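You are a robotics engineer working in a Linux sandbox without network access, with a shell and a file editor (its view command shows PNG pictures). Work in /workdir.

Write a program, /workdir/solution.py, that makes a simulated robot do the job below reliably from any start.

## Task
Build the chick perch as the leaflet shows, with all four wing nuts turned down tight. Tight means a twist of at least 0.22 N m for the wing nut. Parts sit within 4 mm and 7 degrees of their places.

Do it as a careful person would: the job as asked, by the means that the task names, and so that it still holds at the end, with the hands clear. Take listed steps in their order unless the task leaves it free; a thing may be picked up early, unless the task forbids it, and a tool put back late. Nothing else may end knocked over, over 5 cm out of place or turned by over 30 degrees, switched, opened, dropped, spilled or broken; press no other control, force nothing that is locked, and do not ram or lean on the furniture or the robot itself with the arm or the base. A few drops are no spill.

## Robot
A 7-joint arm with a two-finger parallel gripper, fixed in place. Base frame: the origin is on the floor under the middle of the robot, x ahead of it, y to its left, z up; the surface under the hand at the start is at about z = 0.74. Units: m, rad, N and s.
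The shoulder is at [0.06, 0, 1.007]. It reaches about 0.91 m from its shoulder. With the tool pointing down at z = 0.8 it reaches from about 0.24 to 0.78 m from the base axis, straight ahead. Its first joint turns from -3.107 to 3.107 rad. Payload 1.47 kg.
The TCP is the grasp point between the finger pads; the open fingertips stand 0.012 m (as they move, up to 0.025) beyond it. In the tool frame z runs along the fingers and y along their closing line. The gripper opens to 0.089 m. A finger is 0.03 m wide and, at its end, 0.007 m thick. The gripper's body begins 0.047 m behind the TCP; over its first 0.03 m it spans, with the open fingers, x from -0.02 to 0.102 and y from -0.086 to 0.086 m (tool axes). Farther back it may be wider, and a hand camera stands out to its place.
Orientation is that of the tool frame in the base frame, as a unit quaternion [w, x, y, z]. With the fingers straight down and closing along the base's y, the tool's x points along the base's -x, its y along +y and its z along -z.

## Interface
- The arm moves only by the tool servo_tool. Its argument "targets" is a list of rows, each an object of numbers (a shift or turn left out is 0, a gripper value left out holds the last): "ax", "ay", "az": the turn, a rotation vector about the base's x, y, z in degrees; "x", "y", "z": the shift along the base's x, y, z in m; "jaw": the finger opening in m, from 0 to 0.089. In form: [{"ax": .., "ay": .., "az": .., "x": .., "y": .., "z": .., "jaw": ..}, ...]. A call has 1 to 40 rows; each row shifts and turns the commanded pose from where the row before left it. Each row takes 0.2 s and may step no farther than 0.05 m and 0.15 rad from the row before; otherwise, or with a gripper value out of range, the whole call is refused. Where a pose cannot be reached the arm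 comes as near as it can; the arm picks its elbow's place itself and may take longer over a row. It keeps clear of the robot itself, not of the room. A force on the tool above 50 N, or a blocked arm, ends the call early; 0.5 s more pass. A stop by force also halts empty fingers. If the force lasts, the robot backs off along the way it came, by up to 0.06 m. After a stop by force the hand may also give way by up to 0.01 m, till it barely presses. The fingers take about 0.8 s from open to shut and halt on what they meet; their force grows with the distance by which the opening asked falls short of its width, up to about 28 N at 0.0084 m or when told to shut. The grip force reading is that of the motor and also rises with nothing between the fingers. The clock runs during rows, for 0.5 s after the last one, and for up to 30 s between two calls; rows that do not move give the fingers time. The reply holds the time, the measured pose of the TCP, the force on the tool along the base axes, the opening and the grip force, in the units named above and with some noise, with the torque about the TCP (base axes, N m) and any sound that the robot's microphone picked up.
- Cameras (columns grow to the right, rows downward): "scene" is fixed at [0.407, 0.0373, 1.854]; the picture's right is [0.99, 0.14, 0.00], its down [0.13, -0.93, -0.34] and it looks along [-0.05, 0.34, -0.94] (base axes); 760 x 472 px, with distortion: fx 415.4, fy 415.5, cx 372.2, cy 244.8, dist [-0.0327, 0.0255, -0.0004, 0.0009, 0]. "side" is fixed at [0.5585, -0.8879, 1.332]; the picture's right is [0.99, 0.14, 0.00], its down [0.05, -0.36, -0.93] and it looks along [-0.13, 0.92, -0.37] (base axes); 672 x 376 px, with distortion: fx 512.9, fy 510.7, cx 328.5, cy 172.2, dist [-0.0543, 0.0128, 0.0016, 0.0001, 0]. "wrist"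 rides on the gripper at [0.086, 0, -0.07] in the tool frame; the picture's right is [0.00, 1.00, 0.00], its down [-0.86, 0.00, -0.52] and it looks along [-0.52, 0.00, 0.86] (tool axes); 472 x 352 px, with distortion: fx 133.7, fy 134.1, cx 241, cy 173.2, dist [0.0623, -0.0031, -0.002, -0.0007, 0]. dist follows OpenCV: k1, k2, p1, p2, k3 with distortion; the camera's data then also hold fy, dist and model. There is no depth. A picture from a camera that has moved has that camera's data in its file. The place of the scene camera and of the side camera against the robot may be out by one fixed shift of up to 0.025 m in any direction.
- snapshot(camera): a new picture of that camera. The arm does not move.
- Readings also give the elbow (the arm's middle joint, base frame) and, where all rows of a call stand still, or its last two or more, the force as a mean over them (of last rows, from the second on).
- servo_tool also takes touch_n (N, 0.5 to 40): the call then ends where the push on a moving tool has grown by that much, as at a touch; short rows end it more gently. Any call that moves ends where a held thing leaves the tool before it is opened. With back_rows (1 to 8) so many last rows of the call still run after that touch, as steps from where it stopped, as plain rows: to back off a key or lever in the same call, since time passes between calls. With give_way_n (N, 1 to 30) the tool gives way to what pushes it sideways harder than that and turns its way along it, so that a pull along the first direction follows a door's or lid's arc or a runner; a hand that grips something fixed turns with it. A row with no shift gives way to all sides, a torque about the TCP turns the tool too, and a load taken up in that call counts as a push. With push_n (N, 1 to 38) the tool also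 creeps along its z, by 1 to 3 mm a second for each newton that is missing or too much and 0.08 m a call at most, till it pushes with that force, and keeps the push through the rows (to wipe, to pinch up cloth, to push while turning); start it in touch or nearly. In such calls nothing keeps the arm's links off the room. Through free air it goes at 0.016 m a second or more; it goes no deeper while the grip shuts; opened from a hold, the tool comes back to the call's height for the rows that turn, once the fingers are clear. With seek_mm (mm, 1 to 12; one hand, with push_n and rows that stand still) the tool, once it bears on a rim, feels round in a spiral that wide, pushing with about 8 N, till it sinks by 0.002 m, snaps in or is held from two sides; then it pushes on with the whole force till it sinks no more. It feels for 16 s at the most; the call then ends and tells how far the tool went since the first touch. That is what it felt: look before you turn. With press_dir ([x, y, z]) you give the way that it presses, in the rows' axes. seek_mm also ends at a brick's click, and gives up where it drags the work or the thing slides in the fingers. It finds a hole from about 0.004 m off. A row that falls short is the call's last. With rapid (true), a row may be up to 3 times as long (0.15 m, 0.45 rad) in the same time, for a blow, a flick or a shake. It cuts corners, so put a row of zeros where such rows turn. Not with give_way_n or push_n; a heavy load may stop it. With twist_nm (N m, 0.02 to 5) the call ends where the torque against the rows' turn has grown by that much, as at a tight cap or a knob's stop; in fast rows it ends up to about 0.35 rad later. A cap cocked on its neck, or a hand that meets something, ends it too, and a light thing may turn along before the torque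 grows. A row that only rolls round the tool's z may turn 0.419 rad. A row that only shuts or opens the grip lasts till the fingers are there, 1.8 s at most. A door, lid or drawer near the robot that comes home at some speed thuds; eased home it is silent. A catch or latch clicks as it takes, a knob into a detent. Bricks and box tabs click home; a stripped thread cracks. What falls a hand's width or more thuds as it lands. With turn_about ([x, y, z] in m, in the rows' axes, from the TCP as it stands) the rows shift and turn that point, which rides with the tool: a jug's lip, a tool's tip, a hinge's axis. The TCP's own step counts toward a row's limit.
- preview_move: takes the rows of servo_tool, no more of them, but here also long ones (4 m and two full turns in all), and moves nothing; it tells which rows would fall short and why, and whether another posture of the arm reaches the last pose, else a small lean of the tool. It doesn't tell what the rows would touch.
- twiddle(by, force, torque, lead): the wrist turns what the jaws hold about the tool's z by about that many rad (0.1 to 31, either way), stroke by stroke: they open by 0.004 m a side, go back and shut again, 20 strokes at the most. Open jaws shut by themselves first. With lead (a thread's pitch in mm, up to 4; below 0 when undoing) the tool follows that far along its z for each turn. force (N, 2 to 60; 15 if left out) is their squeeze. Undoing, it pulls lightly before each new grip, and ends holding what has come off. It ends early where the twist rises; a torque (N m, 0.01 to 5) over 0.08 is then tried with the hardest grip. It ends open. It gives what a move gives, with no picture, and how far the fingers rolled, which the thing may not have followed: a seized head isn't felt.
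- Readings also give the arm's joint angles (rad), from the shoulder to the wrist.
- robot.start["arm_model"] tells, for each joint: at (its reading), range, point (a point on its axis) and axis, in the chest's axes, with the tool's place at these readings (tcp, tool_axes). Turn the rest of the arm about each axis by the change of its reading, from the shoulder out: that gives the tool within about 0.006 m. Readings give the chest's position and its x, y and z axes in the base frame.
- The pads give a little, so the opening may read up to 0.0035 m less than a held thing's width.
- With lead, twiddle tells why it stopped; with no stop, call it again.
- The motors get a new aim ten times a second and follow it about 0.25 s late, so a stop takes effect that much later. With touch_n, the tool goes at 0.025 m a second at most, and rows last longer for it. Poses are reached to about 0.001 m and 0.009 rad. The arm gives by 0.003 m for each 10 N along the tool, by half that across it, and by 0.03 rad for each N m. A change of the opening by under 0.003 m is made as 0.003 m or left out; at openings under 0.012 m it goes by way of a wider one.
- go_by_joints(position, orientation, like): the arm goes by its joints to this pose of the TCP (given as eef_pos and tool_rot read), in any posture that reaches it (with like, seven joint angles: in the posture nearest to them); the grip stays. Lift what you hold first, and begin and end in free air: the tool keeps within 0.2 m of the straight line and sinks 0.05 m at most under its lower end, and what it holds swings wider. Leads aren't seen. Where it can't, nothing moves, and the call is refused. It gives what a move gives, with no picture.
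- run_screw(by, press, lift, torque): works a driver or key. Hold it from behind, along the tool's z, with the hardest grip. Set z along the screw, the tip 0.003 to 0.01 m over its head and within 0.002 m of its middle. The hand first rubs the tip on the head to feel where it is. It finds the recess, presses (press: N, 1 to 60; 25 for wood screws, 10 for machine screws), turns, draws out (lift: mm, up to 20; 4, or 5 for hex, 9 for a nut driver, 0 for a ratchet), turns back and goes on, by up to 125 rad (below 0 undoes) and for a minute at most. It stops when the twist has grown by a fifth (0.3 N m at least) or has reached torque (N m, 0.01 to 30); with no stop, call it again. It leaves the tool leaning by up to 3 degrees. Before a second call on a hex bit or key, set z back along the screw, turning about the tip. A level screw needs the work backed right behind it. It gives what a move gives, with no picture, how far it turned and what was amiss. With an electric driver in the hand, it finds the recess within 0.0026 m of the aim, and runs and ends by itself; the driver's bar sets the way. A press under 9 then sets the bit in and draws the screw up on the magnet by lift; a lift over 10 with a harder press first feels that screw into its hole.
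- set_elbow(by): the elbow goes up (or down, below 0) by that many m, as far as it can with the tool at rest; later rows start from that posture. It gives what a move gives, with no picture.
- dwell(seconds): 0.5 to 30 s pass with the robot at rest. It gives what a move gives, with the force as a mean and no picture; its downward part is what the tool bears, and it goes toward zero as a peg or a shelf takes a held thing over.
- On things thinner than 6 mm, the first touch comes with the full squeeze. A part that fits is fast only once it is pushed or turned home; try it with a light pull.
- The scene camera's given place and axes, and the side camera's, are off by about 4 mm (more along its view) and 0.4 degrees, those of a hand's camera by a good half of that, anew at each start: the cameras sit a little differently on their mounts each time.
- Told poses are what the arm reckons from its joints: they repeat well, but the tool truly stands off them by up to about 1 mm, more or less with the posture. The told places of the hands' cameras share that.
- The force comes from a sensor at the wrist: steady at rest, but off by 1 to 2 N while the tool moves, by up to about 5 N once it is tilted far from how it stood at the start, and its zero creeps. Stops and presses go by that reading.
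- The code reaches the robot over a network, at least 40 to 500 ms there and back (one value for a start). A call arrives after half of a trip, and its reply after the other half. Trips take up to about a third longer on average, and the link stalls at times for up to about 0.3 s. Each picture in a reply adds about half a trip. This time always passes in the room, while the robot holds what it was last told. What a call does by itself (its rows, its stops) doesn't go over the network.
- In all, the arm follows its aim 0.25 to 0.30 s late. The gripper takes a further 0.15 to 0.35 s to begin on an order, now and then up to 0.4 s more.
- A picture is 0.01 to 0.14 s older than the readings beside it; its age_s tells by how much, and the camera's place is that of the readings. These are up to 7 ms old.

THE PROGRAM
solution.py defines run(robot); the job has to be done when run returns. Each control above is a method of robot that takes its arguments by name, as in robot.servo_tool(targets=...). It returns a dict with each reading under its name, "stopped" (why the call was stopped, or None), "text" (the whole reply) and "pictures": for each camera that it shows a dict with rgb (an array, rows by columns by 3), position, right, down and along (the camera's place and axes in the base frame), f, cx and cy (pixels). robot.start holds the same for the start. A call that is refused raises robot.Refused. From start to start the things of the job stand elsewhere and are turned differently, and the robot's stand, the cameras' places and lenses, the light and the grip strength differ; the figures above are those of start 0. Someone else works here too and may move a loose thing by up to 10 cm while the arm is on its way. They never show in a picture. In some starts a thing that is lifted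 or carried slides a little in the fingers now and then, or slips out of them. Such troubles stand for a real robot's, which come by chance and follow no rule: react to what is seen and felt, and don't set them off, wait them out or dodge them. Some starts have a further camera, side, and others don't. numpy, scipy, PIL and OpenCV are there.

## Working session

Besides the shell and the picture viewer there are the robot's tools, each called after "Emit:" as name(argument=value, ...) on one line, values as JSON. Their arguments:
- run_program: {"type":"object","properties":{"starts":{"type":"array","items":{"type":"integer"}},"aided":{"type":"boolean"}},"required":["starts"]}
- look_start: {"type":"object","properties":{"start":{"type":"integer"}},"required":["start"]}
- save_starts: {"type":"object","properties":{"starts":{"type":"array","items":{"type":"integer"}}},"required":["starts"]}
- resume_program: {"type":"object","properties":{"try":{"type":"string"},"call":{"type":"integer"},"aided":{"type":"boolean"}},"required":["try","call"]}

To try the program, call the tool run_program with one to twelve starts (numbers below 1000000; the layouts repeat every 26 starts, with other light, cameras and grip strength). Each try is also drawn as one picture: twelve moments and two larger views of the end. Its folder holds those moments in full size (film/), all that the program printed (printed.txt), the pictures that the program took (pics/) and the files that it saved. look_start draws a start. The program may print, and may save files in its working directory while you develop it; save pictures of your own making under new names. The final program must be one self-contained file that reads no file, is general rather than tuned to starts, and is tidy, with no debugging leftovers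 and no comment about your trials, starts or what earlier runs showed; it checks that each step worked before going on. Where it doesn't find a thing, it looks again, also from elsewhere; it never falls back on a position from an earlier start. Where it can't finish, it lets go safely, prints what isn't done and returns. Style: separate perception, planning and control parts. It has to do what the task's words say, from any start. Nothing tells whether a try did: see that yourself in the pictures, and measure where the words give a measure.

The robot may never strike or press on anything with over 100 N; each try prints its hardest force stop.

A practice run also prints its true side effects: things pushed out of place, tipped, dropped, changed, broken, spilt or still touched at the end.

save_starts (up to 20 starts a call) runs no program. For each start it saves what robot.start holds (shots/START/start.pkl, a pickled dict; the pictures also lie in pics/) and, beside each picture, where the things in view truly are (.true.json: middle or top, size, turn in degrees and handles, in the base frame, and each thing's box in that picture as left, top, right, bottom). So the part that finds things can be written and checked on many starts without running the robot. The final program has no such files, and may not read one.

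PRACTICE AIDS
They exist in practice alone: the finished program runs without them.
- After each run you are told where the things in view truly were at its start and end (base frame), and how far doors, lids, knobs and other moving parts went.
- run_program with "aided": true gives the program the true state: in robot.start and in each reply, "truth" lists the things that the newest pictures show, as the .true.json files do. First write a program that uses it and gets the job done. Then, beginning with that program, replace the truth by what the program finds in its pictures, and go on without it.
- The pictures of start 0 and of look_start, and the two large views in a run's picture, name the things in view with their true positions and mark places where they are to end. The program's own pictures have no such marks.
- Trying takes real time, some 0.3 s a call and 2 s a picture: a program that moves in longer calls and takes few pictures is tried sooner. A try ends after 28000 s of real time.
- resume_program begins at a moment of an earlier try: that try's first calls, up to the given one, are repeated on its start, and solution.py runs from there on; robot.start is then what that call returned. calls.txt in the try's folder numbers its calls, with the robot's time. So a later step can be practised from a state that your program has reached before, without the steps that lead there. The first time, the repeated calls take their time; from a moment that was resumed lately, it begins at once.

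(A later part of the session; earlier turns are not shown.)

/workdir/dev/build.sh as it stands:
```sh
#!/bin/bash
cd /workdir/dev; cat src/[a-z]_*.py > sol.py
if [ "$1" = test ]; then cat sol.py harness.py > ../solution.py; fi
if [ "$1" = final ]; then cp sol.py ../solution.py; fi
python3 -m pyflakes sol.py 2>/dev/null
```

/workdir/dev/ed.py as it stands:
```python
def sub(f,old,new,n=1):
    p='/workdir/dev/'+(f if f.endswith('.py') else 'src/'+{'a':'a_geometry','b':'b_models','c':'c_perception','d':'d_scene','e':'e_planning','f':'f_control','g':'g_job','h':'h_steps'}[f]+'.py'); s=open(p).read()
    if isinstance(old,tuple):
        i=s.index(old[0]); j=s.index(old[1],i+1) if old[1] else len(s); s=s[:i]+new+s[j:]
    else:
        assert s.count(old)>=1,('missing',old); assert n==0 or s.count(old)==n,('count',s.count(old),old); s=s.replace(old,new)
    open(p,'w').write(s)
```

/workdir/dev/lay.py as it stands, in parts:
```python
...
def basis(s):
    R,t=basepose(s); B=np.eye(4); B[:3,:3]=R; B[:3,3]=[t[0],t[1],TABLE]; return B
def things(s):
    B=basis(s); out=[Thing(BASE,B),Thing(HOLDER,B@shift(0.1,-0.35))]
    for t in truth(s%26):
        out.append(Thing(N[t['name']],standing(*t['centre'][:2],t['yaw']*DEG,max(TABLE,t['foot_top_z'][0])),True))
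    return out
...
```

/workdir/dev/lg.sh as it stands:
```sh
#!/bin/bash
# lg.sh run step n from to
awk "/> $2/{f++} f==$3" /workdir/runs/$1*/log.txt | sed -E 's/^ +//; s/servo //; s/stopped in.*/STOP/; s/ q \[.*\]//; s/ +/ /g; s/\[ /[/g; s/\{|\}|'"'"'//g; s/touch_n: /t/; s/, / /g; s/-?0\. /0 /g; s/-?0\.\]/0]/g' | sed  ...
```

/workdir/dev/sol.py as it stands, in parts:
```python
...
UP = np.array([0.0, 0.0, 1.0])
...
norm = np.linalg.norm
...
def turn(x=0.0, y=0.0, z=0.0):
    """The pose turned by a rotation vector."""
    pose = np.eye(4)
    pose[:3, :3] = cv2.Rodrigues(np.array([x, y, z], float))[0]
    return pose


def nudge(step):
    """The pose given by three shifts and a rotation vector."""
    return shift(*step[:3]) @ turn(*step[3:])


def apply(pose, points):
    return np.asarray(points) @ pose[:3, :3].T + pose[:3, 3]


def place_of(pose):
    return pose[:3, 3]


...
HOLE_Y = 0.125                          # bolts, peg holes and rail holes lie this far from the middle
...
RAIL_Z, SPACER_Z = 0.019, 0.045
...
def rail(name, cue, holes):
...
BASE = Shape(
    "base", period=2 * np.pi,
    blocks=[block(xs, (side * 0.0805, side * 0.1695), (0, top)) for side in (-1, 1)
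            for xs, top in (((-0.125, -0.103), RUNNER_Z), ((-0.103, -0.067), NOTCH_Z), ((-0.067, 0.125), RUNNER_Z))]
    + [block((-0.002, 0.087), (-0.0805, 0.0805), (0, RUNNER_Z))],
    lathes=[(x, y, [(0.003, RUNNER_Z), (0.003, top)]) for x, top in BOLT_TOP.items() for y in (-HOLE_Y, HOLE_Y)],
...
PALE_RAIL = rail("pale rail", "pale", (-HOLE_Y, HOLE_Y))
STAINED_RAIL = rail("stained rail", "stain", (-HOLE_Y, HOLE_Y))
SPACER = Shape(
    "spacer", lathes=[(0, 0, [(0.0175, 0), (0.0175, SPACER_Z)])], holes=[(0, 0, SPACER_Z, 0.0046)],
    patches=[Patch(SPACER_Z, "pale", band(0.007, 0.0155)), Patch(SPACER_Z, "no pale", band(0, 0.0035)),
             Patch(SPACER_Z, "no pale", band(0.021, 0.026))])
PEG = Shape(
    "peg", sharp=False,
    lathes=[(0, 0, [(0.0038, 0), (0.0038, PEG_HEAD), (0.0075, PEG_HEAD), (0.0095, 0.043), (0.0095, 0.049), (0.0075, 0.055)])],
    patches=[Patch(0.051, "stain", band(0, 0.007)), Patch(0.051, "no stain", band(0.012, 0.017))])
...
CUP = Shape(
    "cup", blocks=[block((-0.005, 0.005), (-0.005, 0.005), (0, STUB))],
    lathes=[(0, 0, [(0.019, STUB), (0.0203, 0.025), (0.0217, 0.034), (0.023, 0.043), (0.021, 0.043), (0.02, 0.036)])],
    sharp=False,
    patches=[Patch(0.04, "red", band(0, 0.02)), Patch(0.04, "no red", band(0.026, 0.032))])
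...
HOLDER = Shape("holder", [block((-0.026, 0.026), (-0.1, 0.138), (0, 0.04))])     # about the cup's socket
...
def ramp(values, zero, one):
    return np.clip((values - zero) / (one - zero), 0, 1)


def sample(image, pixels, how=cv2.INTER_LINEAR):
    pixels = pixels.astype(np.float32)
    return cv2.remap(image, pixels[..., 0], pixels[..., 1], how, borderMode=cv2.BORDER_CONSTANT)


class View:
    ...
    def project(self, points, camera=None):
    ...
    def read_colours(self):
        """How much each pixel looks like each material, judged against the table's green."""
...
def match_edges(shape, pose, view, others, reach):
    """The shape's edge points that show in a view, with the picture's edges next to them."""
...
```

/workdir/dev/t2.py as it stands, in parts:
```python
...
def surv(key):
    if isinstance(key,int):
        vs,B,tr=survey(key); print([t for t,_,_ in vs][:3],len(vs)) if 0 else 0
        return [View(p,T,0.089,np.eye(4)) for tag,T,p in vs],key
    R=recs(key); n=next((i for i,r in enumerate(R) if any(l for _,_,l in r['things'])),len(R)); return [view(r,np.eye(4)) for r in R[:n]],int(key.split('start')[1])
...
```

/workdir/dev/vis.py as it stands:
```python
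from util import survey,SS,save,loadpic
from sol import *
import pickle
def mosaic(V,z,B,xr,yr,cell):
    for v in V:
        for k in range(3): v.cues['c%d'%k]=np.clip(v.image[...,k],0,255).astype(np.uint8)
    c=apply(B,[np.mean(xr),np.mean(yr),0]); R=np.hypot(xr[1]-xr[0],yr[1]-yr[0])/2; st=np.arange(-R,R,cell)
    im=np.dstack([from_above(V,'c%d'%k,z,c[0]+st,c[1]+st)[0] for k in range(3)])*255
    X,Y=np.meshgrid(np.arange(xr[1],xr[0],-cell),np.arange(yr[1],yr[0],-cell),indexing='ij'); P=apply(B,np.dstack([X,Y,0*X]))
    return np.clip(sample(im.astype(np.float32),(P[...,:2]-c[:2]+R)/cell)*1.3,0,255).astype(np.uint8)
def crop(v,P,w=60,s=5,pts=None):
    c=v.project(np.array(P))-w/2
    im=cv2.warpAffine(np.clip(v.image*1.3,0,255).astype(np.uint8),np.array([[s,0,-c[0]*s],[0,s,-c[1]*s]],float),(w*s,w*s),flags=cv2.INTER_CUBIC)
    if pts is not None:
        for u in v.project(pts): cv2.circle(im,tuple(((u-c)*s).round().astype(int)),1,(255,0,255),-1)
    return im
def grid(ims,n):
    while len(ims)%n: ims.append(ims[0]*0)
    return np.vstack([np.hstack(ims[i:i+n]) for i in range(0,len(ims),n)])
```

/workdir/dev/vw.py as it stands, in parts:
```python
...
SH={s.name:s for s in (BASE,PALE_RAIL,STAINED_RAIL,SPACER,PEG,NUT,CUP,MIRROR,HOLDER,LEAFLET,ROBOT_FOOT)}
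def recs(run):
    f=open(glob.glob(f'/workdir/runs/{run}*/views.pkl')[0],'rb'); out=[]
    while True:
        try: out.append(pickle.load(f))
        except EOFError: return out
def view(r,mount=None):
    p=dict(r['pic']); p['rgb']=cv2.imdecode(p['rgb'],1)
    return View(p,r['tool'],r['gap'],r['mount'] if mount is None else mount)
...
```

View /workdir/v/a.png

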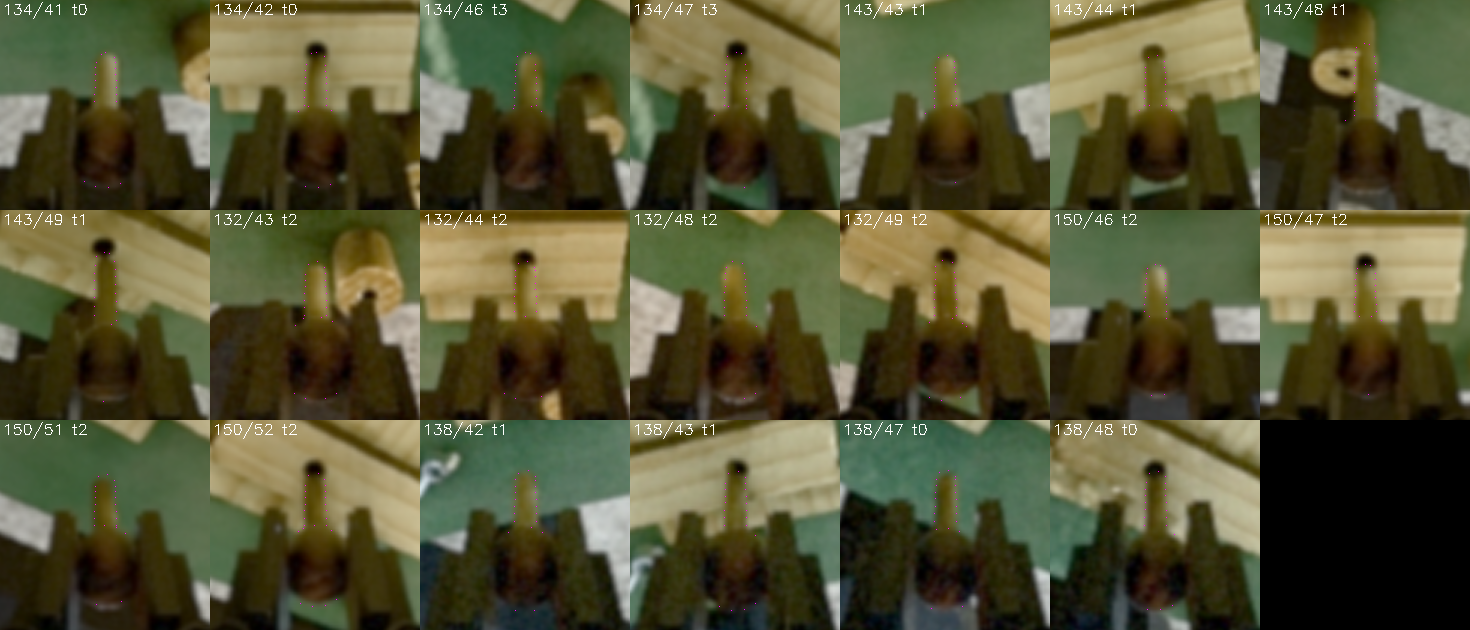

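View /workdir/v/b.png

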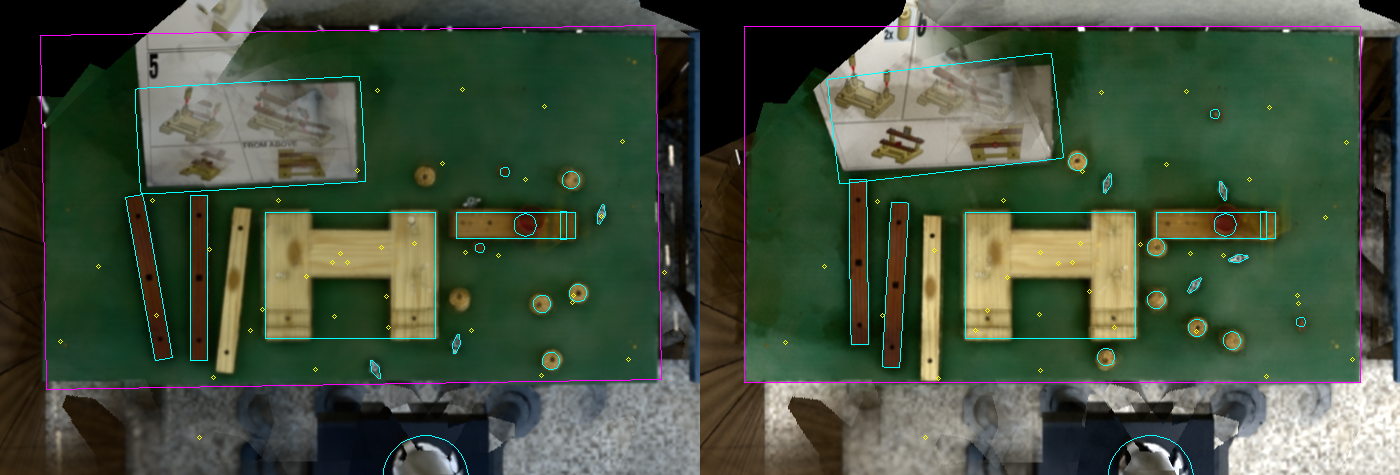

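```bash
cd /workdir/dev; cat > t5.py <<'E'
from vw import *
import t2,lay
np.random.seed(0)
print('cloth abs | rel. to cloth (red,blue,light): base, pale rail, spacer, stained, peg, cup, holder')
for k in ['024_start%d'%s for s in (132,133,134,135,137,138,143,150)]+['023_start20','023_start1',0,19,35,76,101]:
    V,s=t2.surv(k); B=lay.basis(s); T=lay.things(s); out=[]; cl=[]; cols=[]
    for v in V[6:]:
        log=np.log(v.image+4); col=np.dstack([log[...,0]-log[...,1],log[...,2]-log[...,1],log[...,1]])
        g=(col[...,0]<-.15)&(col[...,1]<-.08)&(v.image[...,1]>20)&(v.free>0); m=np.median(col[g],0); cl.append(m); cols.append(col-m)
    for S,P in ((BASE,[.04,0,.038]),(PALE_RAIL,[.06,0,.019]),(SPACER,[.01,0,.045]),(STAINED_RAIL,[.06,0,.019]),(PEG,[0,0,.055]),(CUP,[0,0,.03]),(HOLDER,[0,.05,.04])):
        c=[]
        for t in T:
            if t.shape is S:
                for v,col in zip(V[6:],cols):
                    Q=apply(t.pose,P+np.random.uniform(-1,1,(20,3))*[.002,.003,0]); d=Q[0]-place_of(v.camera)
                    if norm(d[:2])<.6*-d[2]:
                        u=v.project(Q,v.told@(nudge(np.zeros(6))))[None]; ok=sample(v.free,u,0)[0]>0; c+=list(sample(col,u)[0][ok])
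        out.append(' '.join('%3d'%x for x in np.median(c,0)*100) if c else '     -     ')
    print(str(k)[-3:].rjust(3),' '.join('%3d'%x for x in np.median(cl,0)*100),'|',' | '.join(out))
E
python3 t5.py
```

```text
cloth abs | rel. to cloth (red,blue,light): base, pale rail, spacer, stained, peg, cup, holder
132 -21 -76 428 |  44  17  71 |  41  35  88 |  50  -6  48 |  85 -24 -30 |  77 -40 -33 | 117   3 -82 |  64 -87  -9
133 -38 -54 411 |  52   8  75 |  58  29  98 |  59 -12  49 | 103  23  47 |  94 -44 -40 | 168   0 -139 |  72 -70  -7
134 -39 -63 409 |  51  16  80 |  54  31  91 |  57 -10  47 | 102 -20 -23 |  90 -45 -27 | 143  -4 -104 |  67 -51   6
135 -60 -50 396 |  70   7  79 |  76  20  95 |  74 -12  55 | 137   4 -38 | 109 -53 -36 | 195  42 -141 |  85 -43  14
137 -51 -48 416 |  63   8  81 |  66  19 106 |  66 -24  35 | 118 -16 -20 |  97 -33 -44 | 179  31 -149 |  77 -62  -3
138 -48 -41 424 |  54   4  77 |  55  14  81 |  59 -14  50 | 110   6 -10 |  83 -34 -31 | 147  -8 -103 |  69 -46   6
143 -31 -67 424 |  42  14  73 |  39  25  82 |  50  -9  45 |  82 -13 -31 |  79 -61 -40 | 121  -2 -85 |  60 -44   8
150 -30 -58 423 |  43  10  74 |  42  18  84 |  50  -6  49 |  90 -25 -30 |  77 -25 -44 | 134 -10 -102 |  61 -41   4
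t20 -55 -54 407 |  62  15  81 |  62  18  86 |  68  -7  49 | 119 -46 -31 |  85 -31 -48 | 176 -18 -132 |  81 -67  -4
rt1 -39 -63 386 |  49  12  74 |  53  23  91 |  57  -5  57 | 102  -1 -33 |  89 -55 -45 | 145  11 -107 |  70 -56   8
  0 -31 -61 414 |  46  14  79 |  46  26  94 |  52  -5  56 |  89  -1 -28 |  81 -23 -30 | 136  15 -94 |  65 -56   4
 19 -24 -71 414 |  39   7  73 |  42  44  91 |  49 -10  48 |  84   0 -25 |  78 -40 -38 | 132  20 -90 |  58 -35  13
 35 -34 -33 436 |  41   0  75 |  43   5  93 |  48 -14  47 |  86  -8 -30 |  74 -24 -41 | 107  24 -55 |  57 -30   9
 76 -49 -36 429 |  56   3  77 |  58  12  90 |  59  -8  61 | 104  -2 -29 |  94 -37 -50 | 149   9 -92 |  74 -63  -4
101 -29 -39 446 |  40   0  67 |  40  11  90 |  46 -15  47 |  85  -4 -27 |  69 -20 -29 | 117  24 -90 |  57 -46  -3
```

```bash
cd /workdir/dev; ./lg.sh 024_start134 start_nut 4 1 22 | cut -c1-125; echo; ./lg.sh 024_start132 start_nut 2 1 30 | cut -c1-125
```

```text
> start_nut t=1137
#487 2 [-0.3 -0.1 0 0 ] -> [600.8 225.3 928.6] F [-0.6 -0.4 0.0] T [0.06 -0.13 0.01] g 0.0145 
#488 3 [0 0 0 0] -> [600.8 225.3 928.6] F [-0.52 -0.42 0.03] T [0.07 -0.1 0.01] g 0.0145 
#489 7 [0 0 -12.9 0 ] t3 -> [600.8 225.1 924.1] F [-0.3 -0.6 0.5] T [0.08 -0.07 0.0] g 0.0145 STOP
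#490 11 [0 0 0 -230] push_n: 4 -> [600.9 224.7 924.2] F [-3.1 -2.7 5.5] T [0.05 0.07 0.04] g 0.0135 
#491 3 [0 0 3. 0] t6 -> [601. 224.8 924.3] F [-0.7 -2.9 1.2] T [0.07 -0.01 0.01] g 0.0135 
#492 3 [0 0 0 0] -> [600.9 224.8 924.3] F [-0.7 -3.07 1.08] T [0.03 0.01 0.02] g 0.0135 
#493 4 [0 0 4. 0] t2.5 -> [600.9 224.8 924.3] F [0.0 -2.0 -0.1] T [0.05 -0.01 0.02] g 0.0135 STOP
#494 3 [0 0 0 0] -> [600.9 224.8 924.3] F [-0.55 -2.66 0.31] T [0.04 0.02 0.03] g 0.0135 
#495 11 [0 0 0 230] -> [599.2 225.8 927.3] F [-6.1 -3.4 5.5] T [-0.03 -0.02 -0.02] g 0.004 
#496 2 [-0.5 0 0 0 ] -> [599. 225.9 927.3] F [-4.3 -3.0 5.0] T [0.0 0.06 -0.01] g 0.004 
#497 2 [0 -0.1 0 -0.3] -> [599. 225.9 927.3] F [-4.5 -3.2 5.1] T [0.04 0.03 0.0] g 0.004 
#498 2 [0 -0.1 0 -0.3] -> [599. 225.8 927.3] F [-3.4 -1.6 4.5] T [0.04 0.0 0.01] g 0.004 
#499 3 [0 0 0 0] -> [599.1 225.8 927.3] F [-3.4 -1.68 4.45] T [0.03 0.0 0.01] g 0.004 
#500 6 [0 0 -11.2 0 ] t3 -> [599.1 225.9 927.3] F [-2.9 -1.8 0.8] T [0.04 -0.07 0.0] g 0.004 STOP
#501 11 [0 0 0 -230] push_n: 4 -> [600.9 224.4 926.3] F [-0.9 -1.4 3.2] T [0.03 -0.07 0.04] g 0.004 
#502 3 [0 0 3. 0] t6 -> [600.8 224.4 926.3] F [2.1 -1.1 0.5] T [0.0 -0.17 -0.03] g 0.004 
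#503 3 [0 0 0 0] -> [600.8 224.4 926.3] F [2.0 -1.27 0.5] T [0.02 -0.16 -0.03] g 0.004 
!! SETBACK the wing nut slipped out of the fingers
> screw_nut t=1165
> take wing nut t=1165
> look_again wing nut t=1165

> start_nut t=1015
#545 2 [-0.1 0.1 0 -0.2] -> [205.3 522.5 883.5] F [0.7 0.3 0.1] T [-0.05 0.11 0.0] g 0.0161 
#546 3 [0 0 0 0] -> [205.3 522.5 883.5] F [0.61 0.32 0.04] T [-0.04 0.09 0.0] g 0.0161 
#547 7 [0 0 -12.8 0 ] t3 -> [205. 522.9 876.1] F [0.4 0.6 0.5] T [-0.04 0.1 0.01] g 0.0156 STOP
#548 11 [0 0 0 -230] push_n: 4 -> [205. 522.8 875.6] F [-3.3 -1.5 4.4] T [-0.11 0.13 -0.03] g 0.0152 
#549 3 [0 0 3. 0] t6 -> [205.1 522.8 875.6] F [-1.9 1.0 -1.1] T [-0.02 0.12 -0.03] g 0.0152 
#550 3 [0 0 0 0] -> [205.1 522.8 875.6] F [-1.92 0.99 -1.12] T [-0.01 0.13 -0.03] g 0.0152 
#551 4 [0 0 4. 0] t2.5 -> [205.1 522.8 875.6] F [-0.6 0.6 0.0] T [-0.04 0.13 -0.02] g 0.0152 STOP
#552 3 [0 0 0 0] -> [205.1 522.8 875.6] F [-1.63 0.1 0.39] T [-0.03 0.14 -0.03] g 0.0152 
#553 11 [0 0 0 230] -> [205.4 522.9 876.5] F [-2.1 -0.8 2.5] T [-0.06 0.09 0.0] g 0.0152 
#554 2 [-1.6 0 0 0 ] -> [205. 522.9 876.5] F [1.1 0.2 2.6] T [-0.04 0.07 0.0] g 0.0152 
#555 2 [-0.4 0 0 0 ] -> [204.6 522.9 876.5] F [1.2 0.3 2.5] T [-0.03 0.04 0.0] g 0.0152 
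#556 3 [0 0 0 0] -> [204.6 522.9 876.5] F [1.4 0.26 2.58] T [-0.02 0.06 0.0] g 0.0152 
#557 3 [0 0 -5.4 0 ] t3 -> [204.6 522.7 876.5] F [0.9 -0.1 0.9] T [0.0 0.08 0.0] g 0.0152 STOP
#558 11 [0 0 0 -230] push_n: 4 -> [205.4 522.8 876.2] F [3.5 -0.7 3.1] T [-0.07 0.09 0.04] g 0.0145 
#559 3 [0 0 3. 0] t6 -> [205.5 522.8 876.2] F [4.1 2.3 -1.8] T [0.0 -0.07 -0.02] g 0.0145 
#560 3 [0 0 0 0] -> [205.5 522.8 876.2] F [4.15 2.29 -1.73] T [-0.03 -0.04 -0.01] g 0.0145 
#561 1 [0 0 0 0] [0.048] -> [205.5 522.7 876.2] F [0.77 0.22 0.23] T [-0.01 0.07 0.01] g 0.0476 
#562 2 [0.8 -0.1 -6.2 0 ] -> [204.2 523. 870.6] F [0.4 0.0 0.0] T [-0.01 0.06 0.0] g 0.0476 
#563 2 [0.9 0 0 0 ] -> [205.1 522.7 870.4] F [0.3 0.2 -0.1] T [-0.03 0.05 0.0] g 0.0476 
#564 21 [0 0 0 -33.] [0.048 0.021] twist_nm: 0.15 -> [205.5 522.4 870.2] F [0.0 -0.9 0.3] T [-0.02 0.09 0.04] g 0.0207 
#565 23 [0 0 0 0] [0.048 0.021] twist_nm: 0.15 -> [205.3 522.5 870.1] F [0.1 -0.2 0.1] T [-0.02 0.13 0.04] g 0.0212 
#566 23 [0 0 0 0] [0.048 0.021] twist_nm: 0.15 -> [205.3 522.5 870.2] F [0.3 0.1 -0.1] T [-0.05 0.09 0.03] g 0.0216 
#567 23 [0 0 0 0] [0.048 0.021] twist_nm: 0.15 -> [205.4 522.5 869.9] F [0.2 -0.4 -0.3] T [0.0 0.12 0.04] g 0.0216 
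#568 23 [0 0 0 0] [0.048 0.021] twist_nm: 0.15 -> [204.9 522.6 870.1] F [0.7 -0.2 -0.6] T [-0.01 0.14 0.04] g 0.0212 
#569 23 [0 0 0 0] [0.048 0.021] twist_nm: 0.15 -> [205.6 522.4 870 ] F [0.5 -0.3 -0.1] T [-0.04 0.14 0.03] g 0.0212 
#570 23 [0 0 0 0] [0.048 0.021] twist_nm: 0.15 -> [204.7 522.5 870.1] F [1.1 0.4 -0.1] T [-0.01 0.17 0.01] g 0.0156 STOP
#571 5 [0 0 0 33.] [0.048 0.0] -> [204.7 522.6 870 ] F [0.74 -0.02 -0.06] T [0.0 0.11 0.02] g 0.0156 
#572 30 [0 0 0 -60] twist_nm: 0.4 -> [205.8 522.7 872.3] F [0.7 0.5 0.5] T [-0.01 0.06 -0.08] g 0.0145 STOP
#573 1 [0 0 0 0] [0.048] -> [205.8 522.7 872.3] F [0.67 0.06 0.24] T [0.01 0.1 0.01] g 0.0476 
```

```bash
cd /workdir/dev; ./lg.sh 024_start132 hang_rail 1 1 22 | grep -v "^#\|grasp"| cut -c1-125; ./lg.sh 024_start132 hang_rail 2 1 56 | grep -v "grasp\|^view\|^>" | cut -c1-125;  ./lg.sh 024_start132 hang_rail 2 1 560 | tail -22 | cut -c1-125
```

```text
> hang_rail t=510
> present stained rail base t=510
> take stained rail t=510
> look_again stained rail t=510
view 81 #257
fit stained rail 1 score 0.95 moved [-0.2 0.1 -0.1] [0 0 0.3] err[0.3 -0.2 0.4] yaw-0.5 tilt0
spot stained rail [0.78]
view 82 #260
fit stained rail 2 score 0.55 moved [0.2 0 -0.1] [0 0 0] notruth
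!! SETBACK the stained rail is no longer where it was
#261 1 [0 0 0 0] [0.089] -> [116.4 670.6 789.3] F [0.11 0.37 0.13] T [-0.06 0.03 0.0] g 0.0883 
#262 17 [-107.9 27. 131.7 55.8] -> [8.7 697.4 921. ] F [-0.14 0.88 -0.14] T [-0.07 0.02 -0.01] g 0.0883 
fit stained rail 1 score 0.80 moved [0.8 0.4 -0.1] [0 0 0.7] err[6.6 6.4 0.4] yaw0.3 tilt0
spot stained rail [0.6]
#264 1 [0 0 0 0] [0.05] -> [8.8 697.5 921. ] F [0.11 0.76 -0.23] T [-0.08 0.03 0.0] g 0.0497 
#265 30 [-20 24.8 -128.8 123.3] -> [-11.3 723. 791.4] F [0.09 0.64 -0.07] T [-0.06 0.04 -0.01] g 0.0497 
fit stained rail 2 score 0.76 moved [-1. 0 0.1] [0 0 -0.2] err[5.9 5.7 0.5] yaw0.1 tilt0
fit stained rail 1 score 0.70 moved [0 0 0.1] [0 0 0] err[5.9 5.7 0.6] yaw0.1 tilt0
#267 2 [-0.7 -0.7 0 -0.2] -> [-11.3 722. 791.8] F [0.2 0.7 0.1] T [-0.1 0.04 -0.01] g 0.0497 
#268 2 [-0.3 0 0 0 ] -> [-12.5 722.2 791.7] F [0.3 0.7 -0.1] T [-0.09 0.04 -0.02] g 0.0497 
#269 8 [0 0 -21.8 0 ] t4 -> [-12.7 722.2 770.7] F [0.1 0.7 0.3] T [-0.1 0.03 -0.01] g 0.0497 
#270 1 [0 0 0 0] [0.0] -> [-12.9 722.2 770.6] F [0.18 0.45 0.44] T [-0.06 0.06 0.02] g 0.034 
#271 5 [0 0 25. 0] t8 -> [-12.3 722.6 795.8] F [0.1 0.3 -0.8] T [-0.07 0.04 -0.01] g 0.034 
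#272 27 [316.7 -298. 120.4 -92.1] -> [304.4 424.2 915.8] F [0.39 0.37 -0.59] T [0.0 0.07 0.0] g 0.034 
fit stained rail 1 score 0.84 moved [-0.5 0.1 0.6] [0 0.5 0.1] err[6. -6.1 -1. ] yaw0.2 tilt0
fit base 1 score 0.93 moved [0.2 -0.2 0 ] [0 0 0] 
#274 7 [-34.9 34.7 -27.5 0.1] -> [269.4 459.3 888.3] F [0.49 0.52 -0.72] T [-0.01 0.08 -0.01] g 0.034 
fit stained rail 1 score 0.80 moved [-0.2 -0.1 0.1] [0 0 0] err[6.2 -6.3 -0.2] yaw-0.0 tilt1
fit base 2 score 0.91 moved [0 0 -0.1] [0 0 0] 
#276 2 [-0.7 0.8 0 -0.1] -> [269.1 459.4 888.2] F [0.5 0.2 -0.1] T [0.0 0.11 -0.01] g 0.034 
#277 12 [0 0 -23.9 0 ] t3 -> [269. 459.8 881.5] F [0.2 0.2 0.3] T [0.06 0.1 -0.01] g 0.034 STOP
#278 3 [0 0 -1. 0] -> [269.1 460.1 881. ] F [0.25 -0.12 1.62] T [0.17 0.22 -0.01] g 0.034 
#279 6 [-1. 0 3. 0] -> [267.6 459.6 883.3] F [0.32 0.01 -0.32] T [0.03 0.09 0.0] g 0.034 
#280 10 [0 0 -19.2 0 ] t3 -> [267.7 459.7 881.3] F [0.6 -0.1 0.8] T [0.06 0.15 0.0] g 0.034 STOP
#281 3 [0 0 -1. 0] -> [267.7 459.7 881.2] F [0.57 -0.08 0.73] T [0.05 0.14 -0.01] g 0.034 
#282 6 [1. 1. 3. 0] -> [268.4 460.4 883.3] F [0.08 0.1 -0.19] T [0.03 0.03 0.0] g 0.034 
#283 10 [0 0 -19.4 0 ] t3 -> [268.4 460.8 881.3] F [0.0 0.2 -0.4] T [0.0 0.04 0.0] g 0.034 STOP
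#284 3 [0 0 -1. 0] -> [268.7 461.4 880.8] F [0.25 0.24 1.22] T [0.15 0.18 -0.03] g 0.034 
#285 6 [1. -1.3 3. 0 ] -> [269.3 459.7 883.3] F [0.09 -0.01 -0.41] T [0.03 0.05 0.01] g 0.034 
#286 10 [0 0 -19. 0] t3 -> [269.4 459.7 881. ] F [0.3 -0.1 0.4] T [0.05 0.09 0.0] g 0.034 STOP
#287 3 [0 0 -1. 0] -> [269.4 459.8 881. ] F [0.42 -0.15 0.47] T [0.08 0.11 0.0] g 0.034 
#288 6 [-1. -1. 3. 0] -> [269.2 458.2 882.9] F [0.36 0.26 -0.28] T [0.0 0.1 -0.01] g 0.034 
#289 10 [0 0 -19.2 0 ] t3 -> [268.8 459. 880.5] F [0.1 -0.6 1.3] T [0.15 0.21 0.06] g 0.034 STOP
#290 3 [0 0 -1. 0] -> [268.9 458.2 880.1] F [0.16 0.04 0.68] T [0.14 0.19 0.0] g 0.034 
#291 6 [-1. 0 3. 0] -> [267.8 458.5 882.5] F [0.25 0.1 -0.41] T [0.01 0.07 0.0] g 0.034 
#292 10 [0 0 -18.3 0 ] t3 -> [267.9 458.9 880.2] F [0.0 0.3 0.0] T [0.03 0.1 0.01] g 0.034 STOP
#293 3 [0 0 -1. 0] -> [267.4 458.8 879.7] F [0.25 -0.02 1.06] T [0.12 0.21 0.01] g 0.034 
#294 6 [0 2.1 3. 0 ] -> [267.3 460.4 882.2] F [0.23 -0.11 -0.23] T [0.07 0.07 0.01] g 0.034 
#295 9 [0 0 -17.9 0 ] t3 -> [267.6 460.8 880 ] F [-0.1 0.1 -0.3] T [0.02 0.02 0.01] g 0.034 STOP
#296 3 [0 0 -1. 0] -> [267.7 460.9 879.9] F [-0.11 0.28 0.11] T [0.05 0.06 0.0] g 0.034 
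#297 6 [2.1 0 3. 0 ] -> [269.5 460.4 881.9] F [0.47 -0.12 -0.18] T [0.04 0.11 0.0] g 0.034 
#298 10 [0 0 -18.1 0 ] t3 -> [269.7 460.8 879.7] F [0.3 0.0 -0.1] T [0.05 0.1 0.0] g 0.034 STOP
#299 3 [0 0 -1. 0] -> [270 460.7 879.6] F [0.33 0.01 0.06] T [0.08 0.11 -0.01] g 0.034 
#300 6 [0 -2.1 3. 0 ] -> [270 458.5 882.4] F [0.28 0.05 -0.37] T [0.01 0.09 -0.01] g 0.034 
#301 9 [0 0 -17.8 0 ] t3 -> [270.1 458.7 879.7] F [0.3 0.1 -0.1] T [0.02 0.1 0.0] g 0.034 STOP
#426 6 [1.4 -0.7 3. 0.3] -> [266.2 462.3 881.5] F [0.02 0.13 -0.39] T [0.01 0.03 0.0] g 0.034 
#427 2 [0 0 -0.9 0 ] -> [266.3 462.3 880 ] F [0.1 -0.1 -0.5] T [0.04 0.05 0.0] g 0.034 
#428 2 [-0.3 -0.3 0 0 ] -> [266.4 461.3 879.8] F [-0.2 0.3 -0.4] T [-0.01 0.01 0.0] g 0.034 
#429 8 [0 0 -15.8 0 ] t3 -> [266.4 461.6 878. ] F [0.2 0.2 0.4] T [0.09 0.09 -0.03] g 0.034 STOP
#430 6 [2.4 -1.6 3. 0 ] -> [268.4 459.9 880.4] F [0.04 0.03 -0.65] T [0.02 0.03 0.01] g 0.034 
#431 9 [0 0 -16.2 0 ] t3 -> [268.3 460 877.8] F [-0.1 0.3 0.3] T [0.11 0.05 -0.02] g 0.034 STOP
#432 6 [0.7 -1.4 3. -0.3] -> [269.5 458.9 881.2] F [-0.03 0.1 -0.54] T [0.03 0.03 0.0] g 0.034 
#433 2 [0 0 -0.4 0 ] -> [269.5 458.9 881.1] F [0.1 0.1 -0.5] T [0.01 0.05 -0.01] g 0.034 
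#434 2 [0 0 -0.3 0 ] -> [269.4 458.9 880.2] F [0.0 0.1 -0.4] T [0.02 0.04 0.0] g 0.034 
#435 2 [0.3 0.2 0 0 ] -> [269.4 458.9 880.3] F [0.0 0.1 -0.4] T [0.02 0.04 0.0] g 0.034 
#436 8 [0 0 -16. 0] t3 -> [269.5 459.2 878. ] F [0.2 0.1 0.6] T [0.1 0.1 -0.03] g 0.034 STOP
#437 6 [-1. -0.9 3. -0.7] -> [268.4 458.1 880.6] F [-0.06 -0.02 -0.47] T [0.03 0.03 0.0] g 0.034 
#438 2 [-0.3 -0.2 0 0 ] -> [268.4 458.1 880.6] F [-0.1 0.0 -0.4] T [0.02 0.02 0.0] g 0.034 
#439 9 [0 0 -16.2 0 ] t3 -> [268. 458.3 878.5] F [0.4 0.0 0.9] T [0.19 0.16 -0.04] g 0.034 STOP
!! SETBACK the rail does not go over the bolts
#440 20 [0 0 40 0] t6 -> [267.9 457.8 918.6] F [0.1 0.1 -0.6] T [0.01 0.05 -0.01] g 0.034 
> set_down t=777
#441 34 [216.2 -431.9 -126.9 -173.4] -> [484. 25.9 791.6] F [0.25 0.29 -1.5] T [-0.06 0.0 0.0] g 0.034 
#442 15 [0 0 -28. 0] t3 -> [484.4 26.4 770 ] F [0.0 0.0 0.4] T [0.11 0.22 0.06] g 0.034 STOP
> let_go t=788
#443 1 [0 0 0 0] [0.045000000000000005] -> [484.3 26.4 769.9] F [0.09 0.26 0.0] T [-0.04 0.02 0.0] g 0.0453 
#444 6 [0 0 28.6 0 ] t5 -> [484.7 26.1 798.4] F [-0.2 0.3 -0.5] T [-0.03 -0.01 -0.01] g 0.0453 
```

```bash
cd /workdir/dev; cat > e1.py <<'E'
from ed import sub
sub('c',('    def read_colours','    def find_edges'),'''    def read_colours(self):
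        """Each pixel's redness, blueness and lightness against the cloth, and how much it looks like each material."""
        log = np.log(self.image + 4)
        colour = np.dstack([log[..., 0] - log[..., 1], log[..., 2] - log[..., 1], log[..., 1]])
        green = (colour[..., 0] < -0.12) & (colour[..., 1] < -0.08) & (self.image[..., 1] > 20) & (self.free > 0)
        cloth = np.median(colour[green if green.any() else self.free > 0], 0)
        red, blue, light = np.moveaxis(colour - cloth, 2, 0)
        warm = red + 0.75 * (cloth[0] + 0.35)           # the same for a paler or a deeper green
        ruddy = warm - 0.3 * light
        cues = {"cloth": ramp(red, 0.3, 0.12) * ramp(blue, 0.5, 0.35),
                "paper": ramp(light, 0.1, 0.4) * ramp(red, 0.1, 0.25) * ramp(blue - warm, -0.35, -0.15),
                "pale": ramp(red, 0.2, 0.35) * ramp(ruddy, 0.7, 0.5) * ramp(light, -0.2, 0.3),
                "stain": ramp(ruddy, 0.5, 0.75) * ramp(warm, 0.4, 0.55),
                "red": ramp(ruddy, 0.9, 1.3),
                "yellow": ramp(blue, -0.45, -0.8) * ramp(light, -0.1, 0.3) * ramp(red, 0.2, 0.35),
                "shine": ramp(red + light, 0.0, 1.2) * ramp(warm - 0.5 * blue, 0.5, 0.3)}
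        return colour - cloth, {name: np.round(255 * cue).astype(np.uint8) for name, cue in cues.items()}

''')
sub('c','self.cues = self.read_colours()','self.colour, self.cues = self.read_colours()')
sub('b','''    blocks are boxes, lathes are (x, y, [(radius, z), ...]) from the bottom up, holes are (x, y, z, radius).
''','''    blocks are boxes, lathes are (x, y, [(radius, z), ...]) from the bottom up, holes are (x, y, z, radius),
    and a socket is the half width of a square hole in the middle of the top.
''')
sub('b','holes=(), patches','holes=(), socket=0.0, patches')
sub('b','''tangent, 0 * outward + UP]))

''','''tangent, 0 * outward + UP]))
        if socket:
            for quarter, along in product(range(4), np.linspace(-0.8, 0.8, 5)):
                side = turn(z=quarter * np.pi / 2)[:3, :3]
                self.creases.append(np.r_[side @ [socket, along * socket, self.height], side[:, 1], UP][None])

''')
sub('b','def rail(name, cue, holes):','def rail(name, cue, socket=0.0):')
sub('b','''holes=[(x, 0, RAIL_Z, 0.004) for x in holes],''','''holes=[(x, 0, RAIL_Z, 0.004) for x in (-HOLE_Y, HOLE_Y)], socket=socket,''')
sub('b','rail("pale rail", "pale", (-HOLE_Y, HOLE_Y))','rail("pale rail", "pale")')
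sub('b','rail("stained rail", "stain", (-HOLE_Y, HOLE_Y))','rail("stained rail", "stain", 0.0055)')
E
python3 e1.py; ./build.sh; cat > t7.py <<'E'
from vw import *
import sol
cases=[]
for run in ('024_start132','024_start138','024_start150'):
    for r in recs(run):
        if r['held'] and r['held'][0] in('cup','mirror'):
            v=view(r); p=min((p for n,p,l in r['things'] if n=='stained rail'),key=lambda p:norm(place_of(p)[:2]-place_of(r['tool'])[:2])+10*abs(p[2,3]-(.8225 if r['held'][0]=='cup' else .868)))
            cases.append((v,p,r))
for a in (.0045,.005,.0053,.0056,.006,.0065):
    S=rail('x','stain',a); S.creases=S.creases[-20:]; out=[]
    for v,p,r in cases:
        m=match_edges(S,p,v,[(SH[r['held'][0]],r['tool']@r['held'][1])],2)
        if m and len(m[0])>16:
            miss=((v.project(m[0])-m[1])*m[2]).sum(1); out.append(np.abs(miss).mean())
    print(a,np.round(out,2))
E
python3 t7.py; (python3 t2.py 024_start13{2,3,4,5,7} 023_start20 023_start1 021_start6 > /tmp/a.txt & python3 t2.py 024_start1{38,43,50} 0 35 65 76 101 > /tmp/b.txt; wait); cat /tmp/a.txt /tmp/b.txt | cut -c1-175
```

```text
0.0045 [1.05 1.61 0.94 1.03 1.18 1.21]
0.005 [1.22 1.32 0.95 0.85 1.06 1.14]
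0.0053 [0.96 1.27 0.84 0.64 1.11 0.57]
0.0056 [1.17 0.86 0.8  0.68 1.03 0.61]
0.006 [1.25 0.73 0.69 0.78 0.93 0.75]
0.0065 [1.39 0.68 0.7  0.94 0.73 0.92]
024_start132 pale 1:0.91|-  stai 2:0.70|-  mirr 1:0.47|-  cup 1:0.38|-  spac 6:0.65|-  peg 2:0.46|0.21  wing 4:0.17|-  leaf [0.25 0.19] 2 MISS [] [-0.22 -0.62] [0.5  0.61] 26s
024_start133 pale 1:0.84|-  stai 2:0.66|-  mirr 1:0.34|-  cup 1:0.38|-  spac 6:0.62|-  peg 2:0.63|0.21  wing 4:0.16|-  leaf [0.21 0.25] -5 MISS [] [-0.23 -0.62] [0.5  0.62] 24
024_start134 pale 1:0.90|-  stai 2:0.68|-  mirr 1:0.56|-  cup 1:0.37|-  spac 6:0.49|-  peg 2:0.56|0.21  wing 4:0.21|0.08  leaf [0.23 0.22] 7 MISS [] [-0.22 -0.62] [0.5  0.62] 
024_start135 pale 1:0.89|-  stai 2:0.76|-  mirr 1:0.38|-  cup 1:0.41|-  spac 6:0.67|-  peg 2:0.50|0.18  wing 4:0.09|-  leaf [0.18 0.19] -0 MISS [] [-0.23 -0.62] [0.5  0.62] 26
024_start137 pale 1:0.61|-  stai 2:0.74|-  mirr 1:0.43|-  cup 1:0.48|-  spac 6:0.54|-  peg 2:0.70|0.23  wing 4:0.18|-  leaf [0.22 0.21] 0 MISS [] [-0.21 -0.62] [0.5  0.61] 24s
023_start20 pale 1:0.85|-  stai 2:0.60|-  mirr 1:0.50|-  cup 1:0.33|-  spac 6:0.43|-  peg 2:0.43|0.18  wing 4:0.08|-  leaf [0.22 0.27] -0 MISS [] [-0.23 -0.63] [0.51 0.63] 22s
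023_start1 pale 1:0.86|-  stai 2:0.65|-  mirr 1:0.33|-  cup 1:0.39|-  spac 6:0.55|-  peg 2:0.28|0.15  wing 4:0.11|0.04  leaf [0.25 0.23] 3 MISS [] [-0.23 -0.62] [0.5  0.62] 25
021_start6 pale 1:0.94|-  stai 2:0.71|-  mirr 1:0.46|-  cup 1:0.49|-  spac 6:0.69|-  peg 2:0.57|0.23  wing 4:0.13|-  leaf [0.26 0.25] 0 MISS [] [-0.23 -0.62] [0.5  0.62] 23s
024_start138 pale 1:0.94|-  stai 2:0.71|-  mirr 1:0.50|-  cup 1:0.44|-  spac 6:0.66|-  peg 2:0.51|0.35  wing 4:0.21|-  leaf [0.23 0.18] 12 MISS [] [-0.23 -0.62] [0.51 0.62] 25
024_start143 pale 1:0.90|-  stai 2:0.75|-  mirr 1:0.47|-  cup 1:0.43|-  spac 6:0.62|-  peg 2:0.35|0.27  wing 4:0.20|-  leaf [0.28 0.22] 0 MISS [] [-0.22 -0.61] [0.49 0.61] 26s
024_start150 pale 1:0.94|-  stai 2:0.71|-  mirr 1:0.52|-  cup 1:0.39|-  spac 6:0.62|0.09  peg 2:0.57|0.22  wing 4:0.16|-  leaf [0.22 0.26] -0 MISS [] [-0.23 -0.62] [0.5  0.62]
0 pale 1:0.95|-  stai 2:0.73|-  mirr 1:0.51|-  cup 1:0.38|-  spac 6:0.53|-  peg 2:0.23|0.18  wing 4:0.15|-  NOLEAF MISS ['peg'] [-0.23 -0.62] [0.51 0.63] 21s
35 pale 1:0.90|-  stai 2:0.53|-  mirr 1:0.42|-  cup 1:0.51|-  spac 6:0.56|-  peg 2:0.54|0.16  wing 4:0.20|-  NOLEAF MISS [] [-0.26 -0.63] [0.46 0.61] 21s
65 pale 1:0.93|-  stai 2:0.68|-  mirr 1:0.49|-  cup 1:0.50|-  spac 6:0.43|-  peg 2:0.29|0.21  wing 3:0.23|-  NOLEAF MISS [] [-0.22 -0.61] [0.42 0.62] 22s
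76 pale 1:0.87|-  stai 2:0.75|-  mirr 1:0.39|-  cup 1:0.33|-  spac 6:0.33|-  peg 2:0.42|0.20  wing 4:0.11|-  NOLEAF MISS [] [-0.23 -0.63] [0.49 0.62] 20s
101 pale 1:0.93|-  stai 2:0.46|-  mirr 1:0.49|-  cup 1:0.56|-  spac 6:0.69|-  peg 2:0.76|0.19  wing 4:0.20|-  NOLEAF MISS [] [-0.23 -0.63] [0.49 0.54] 20s
```

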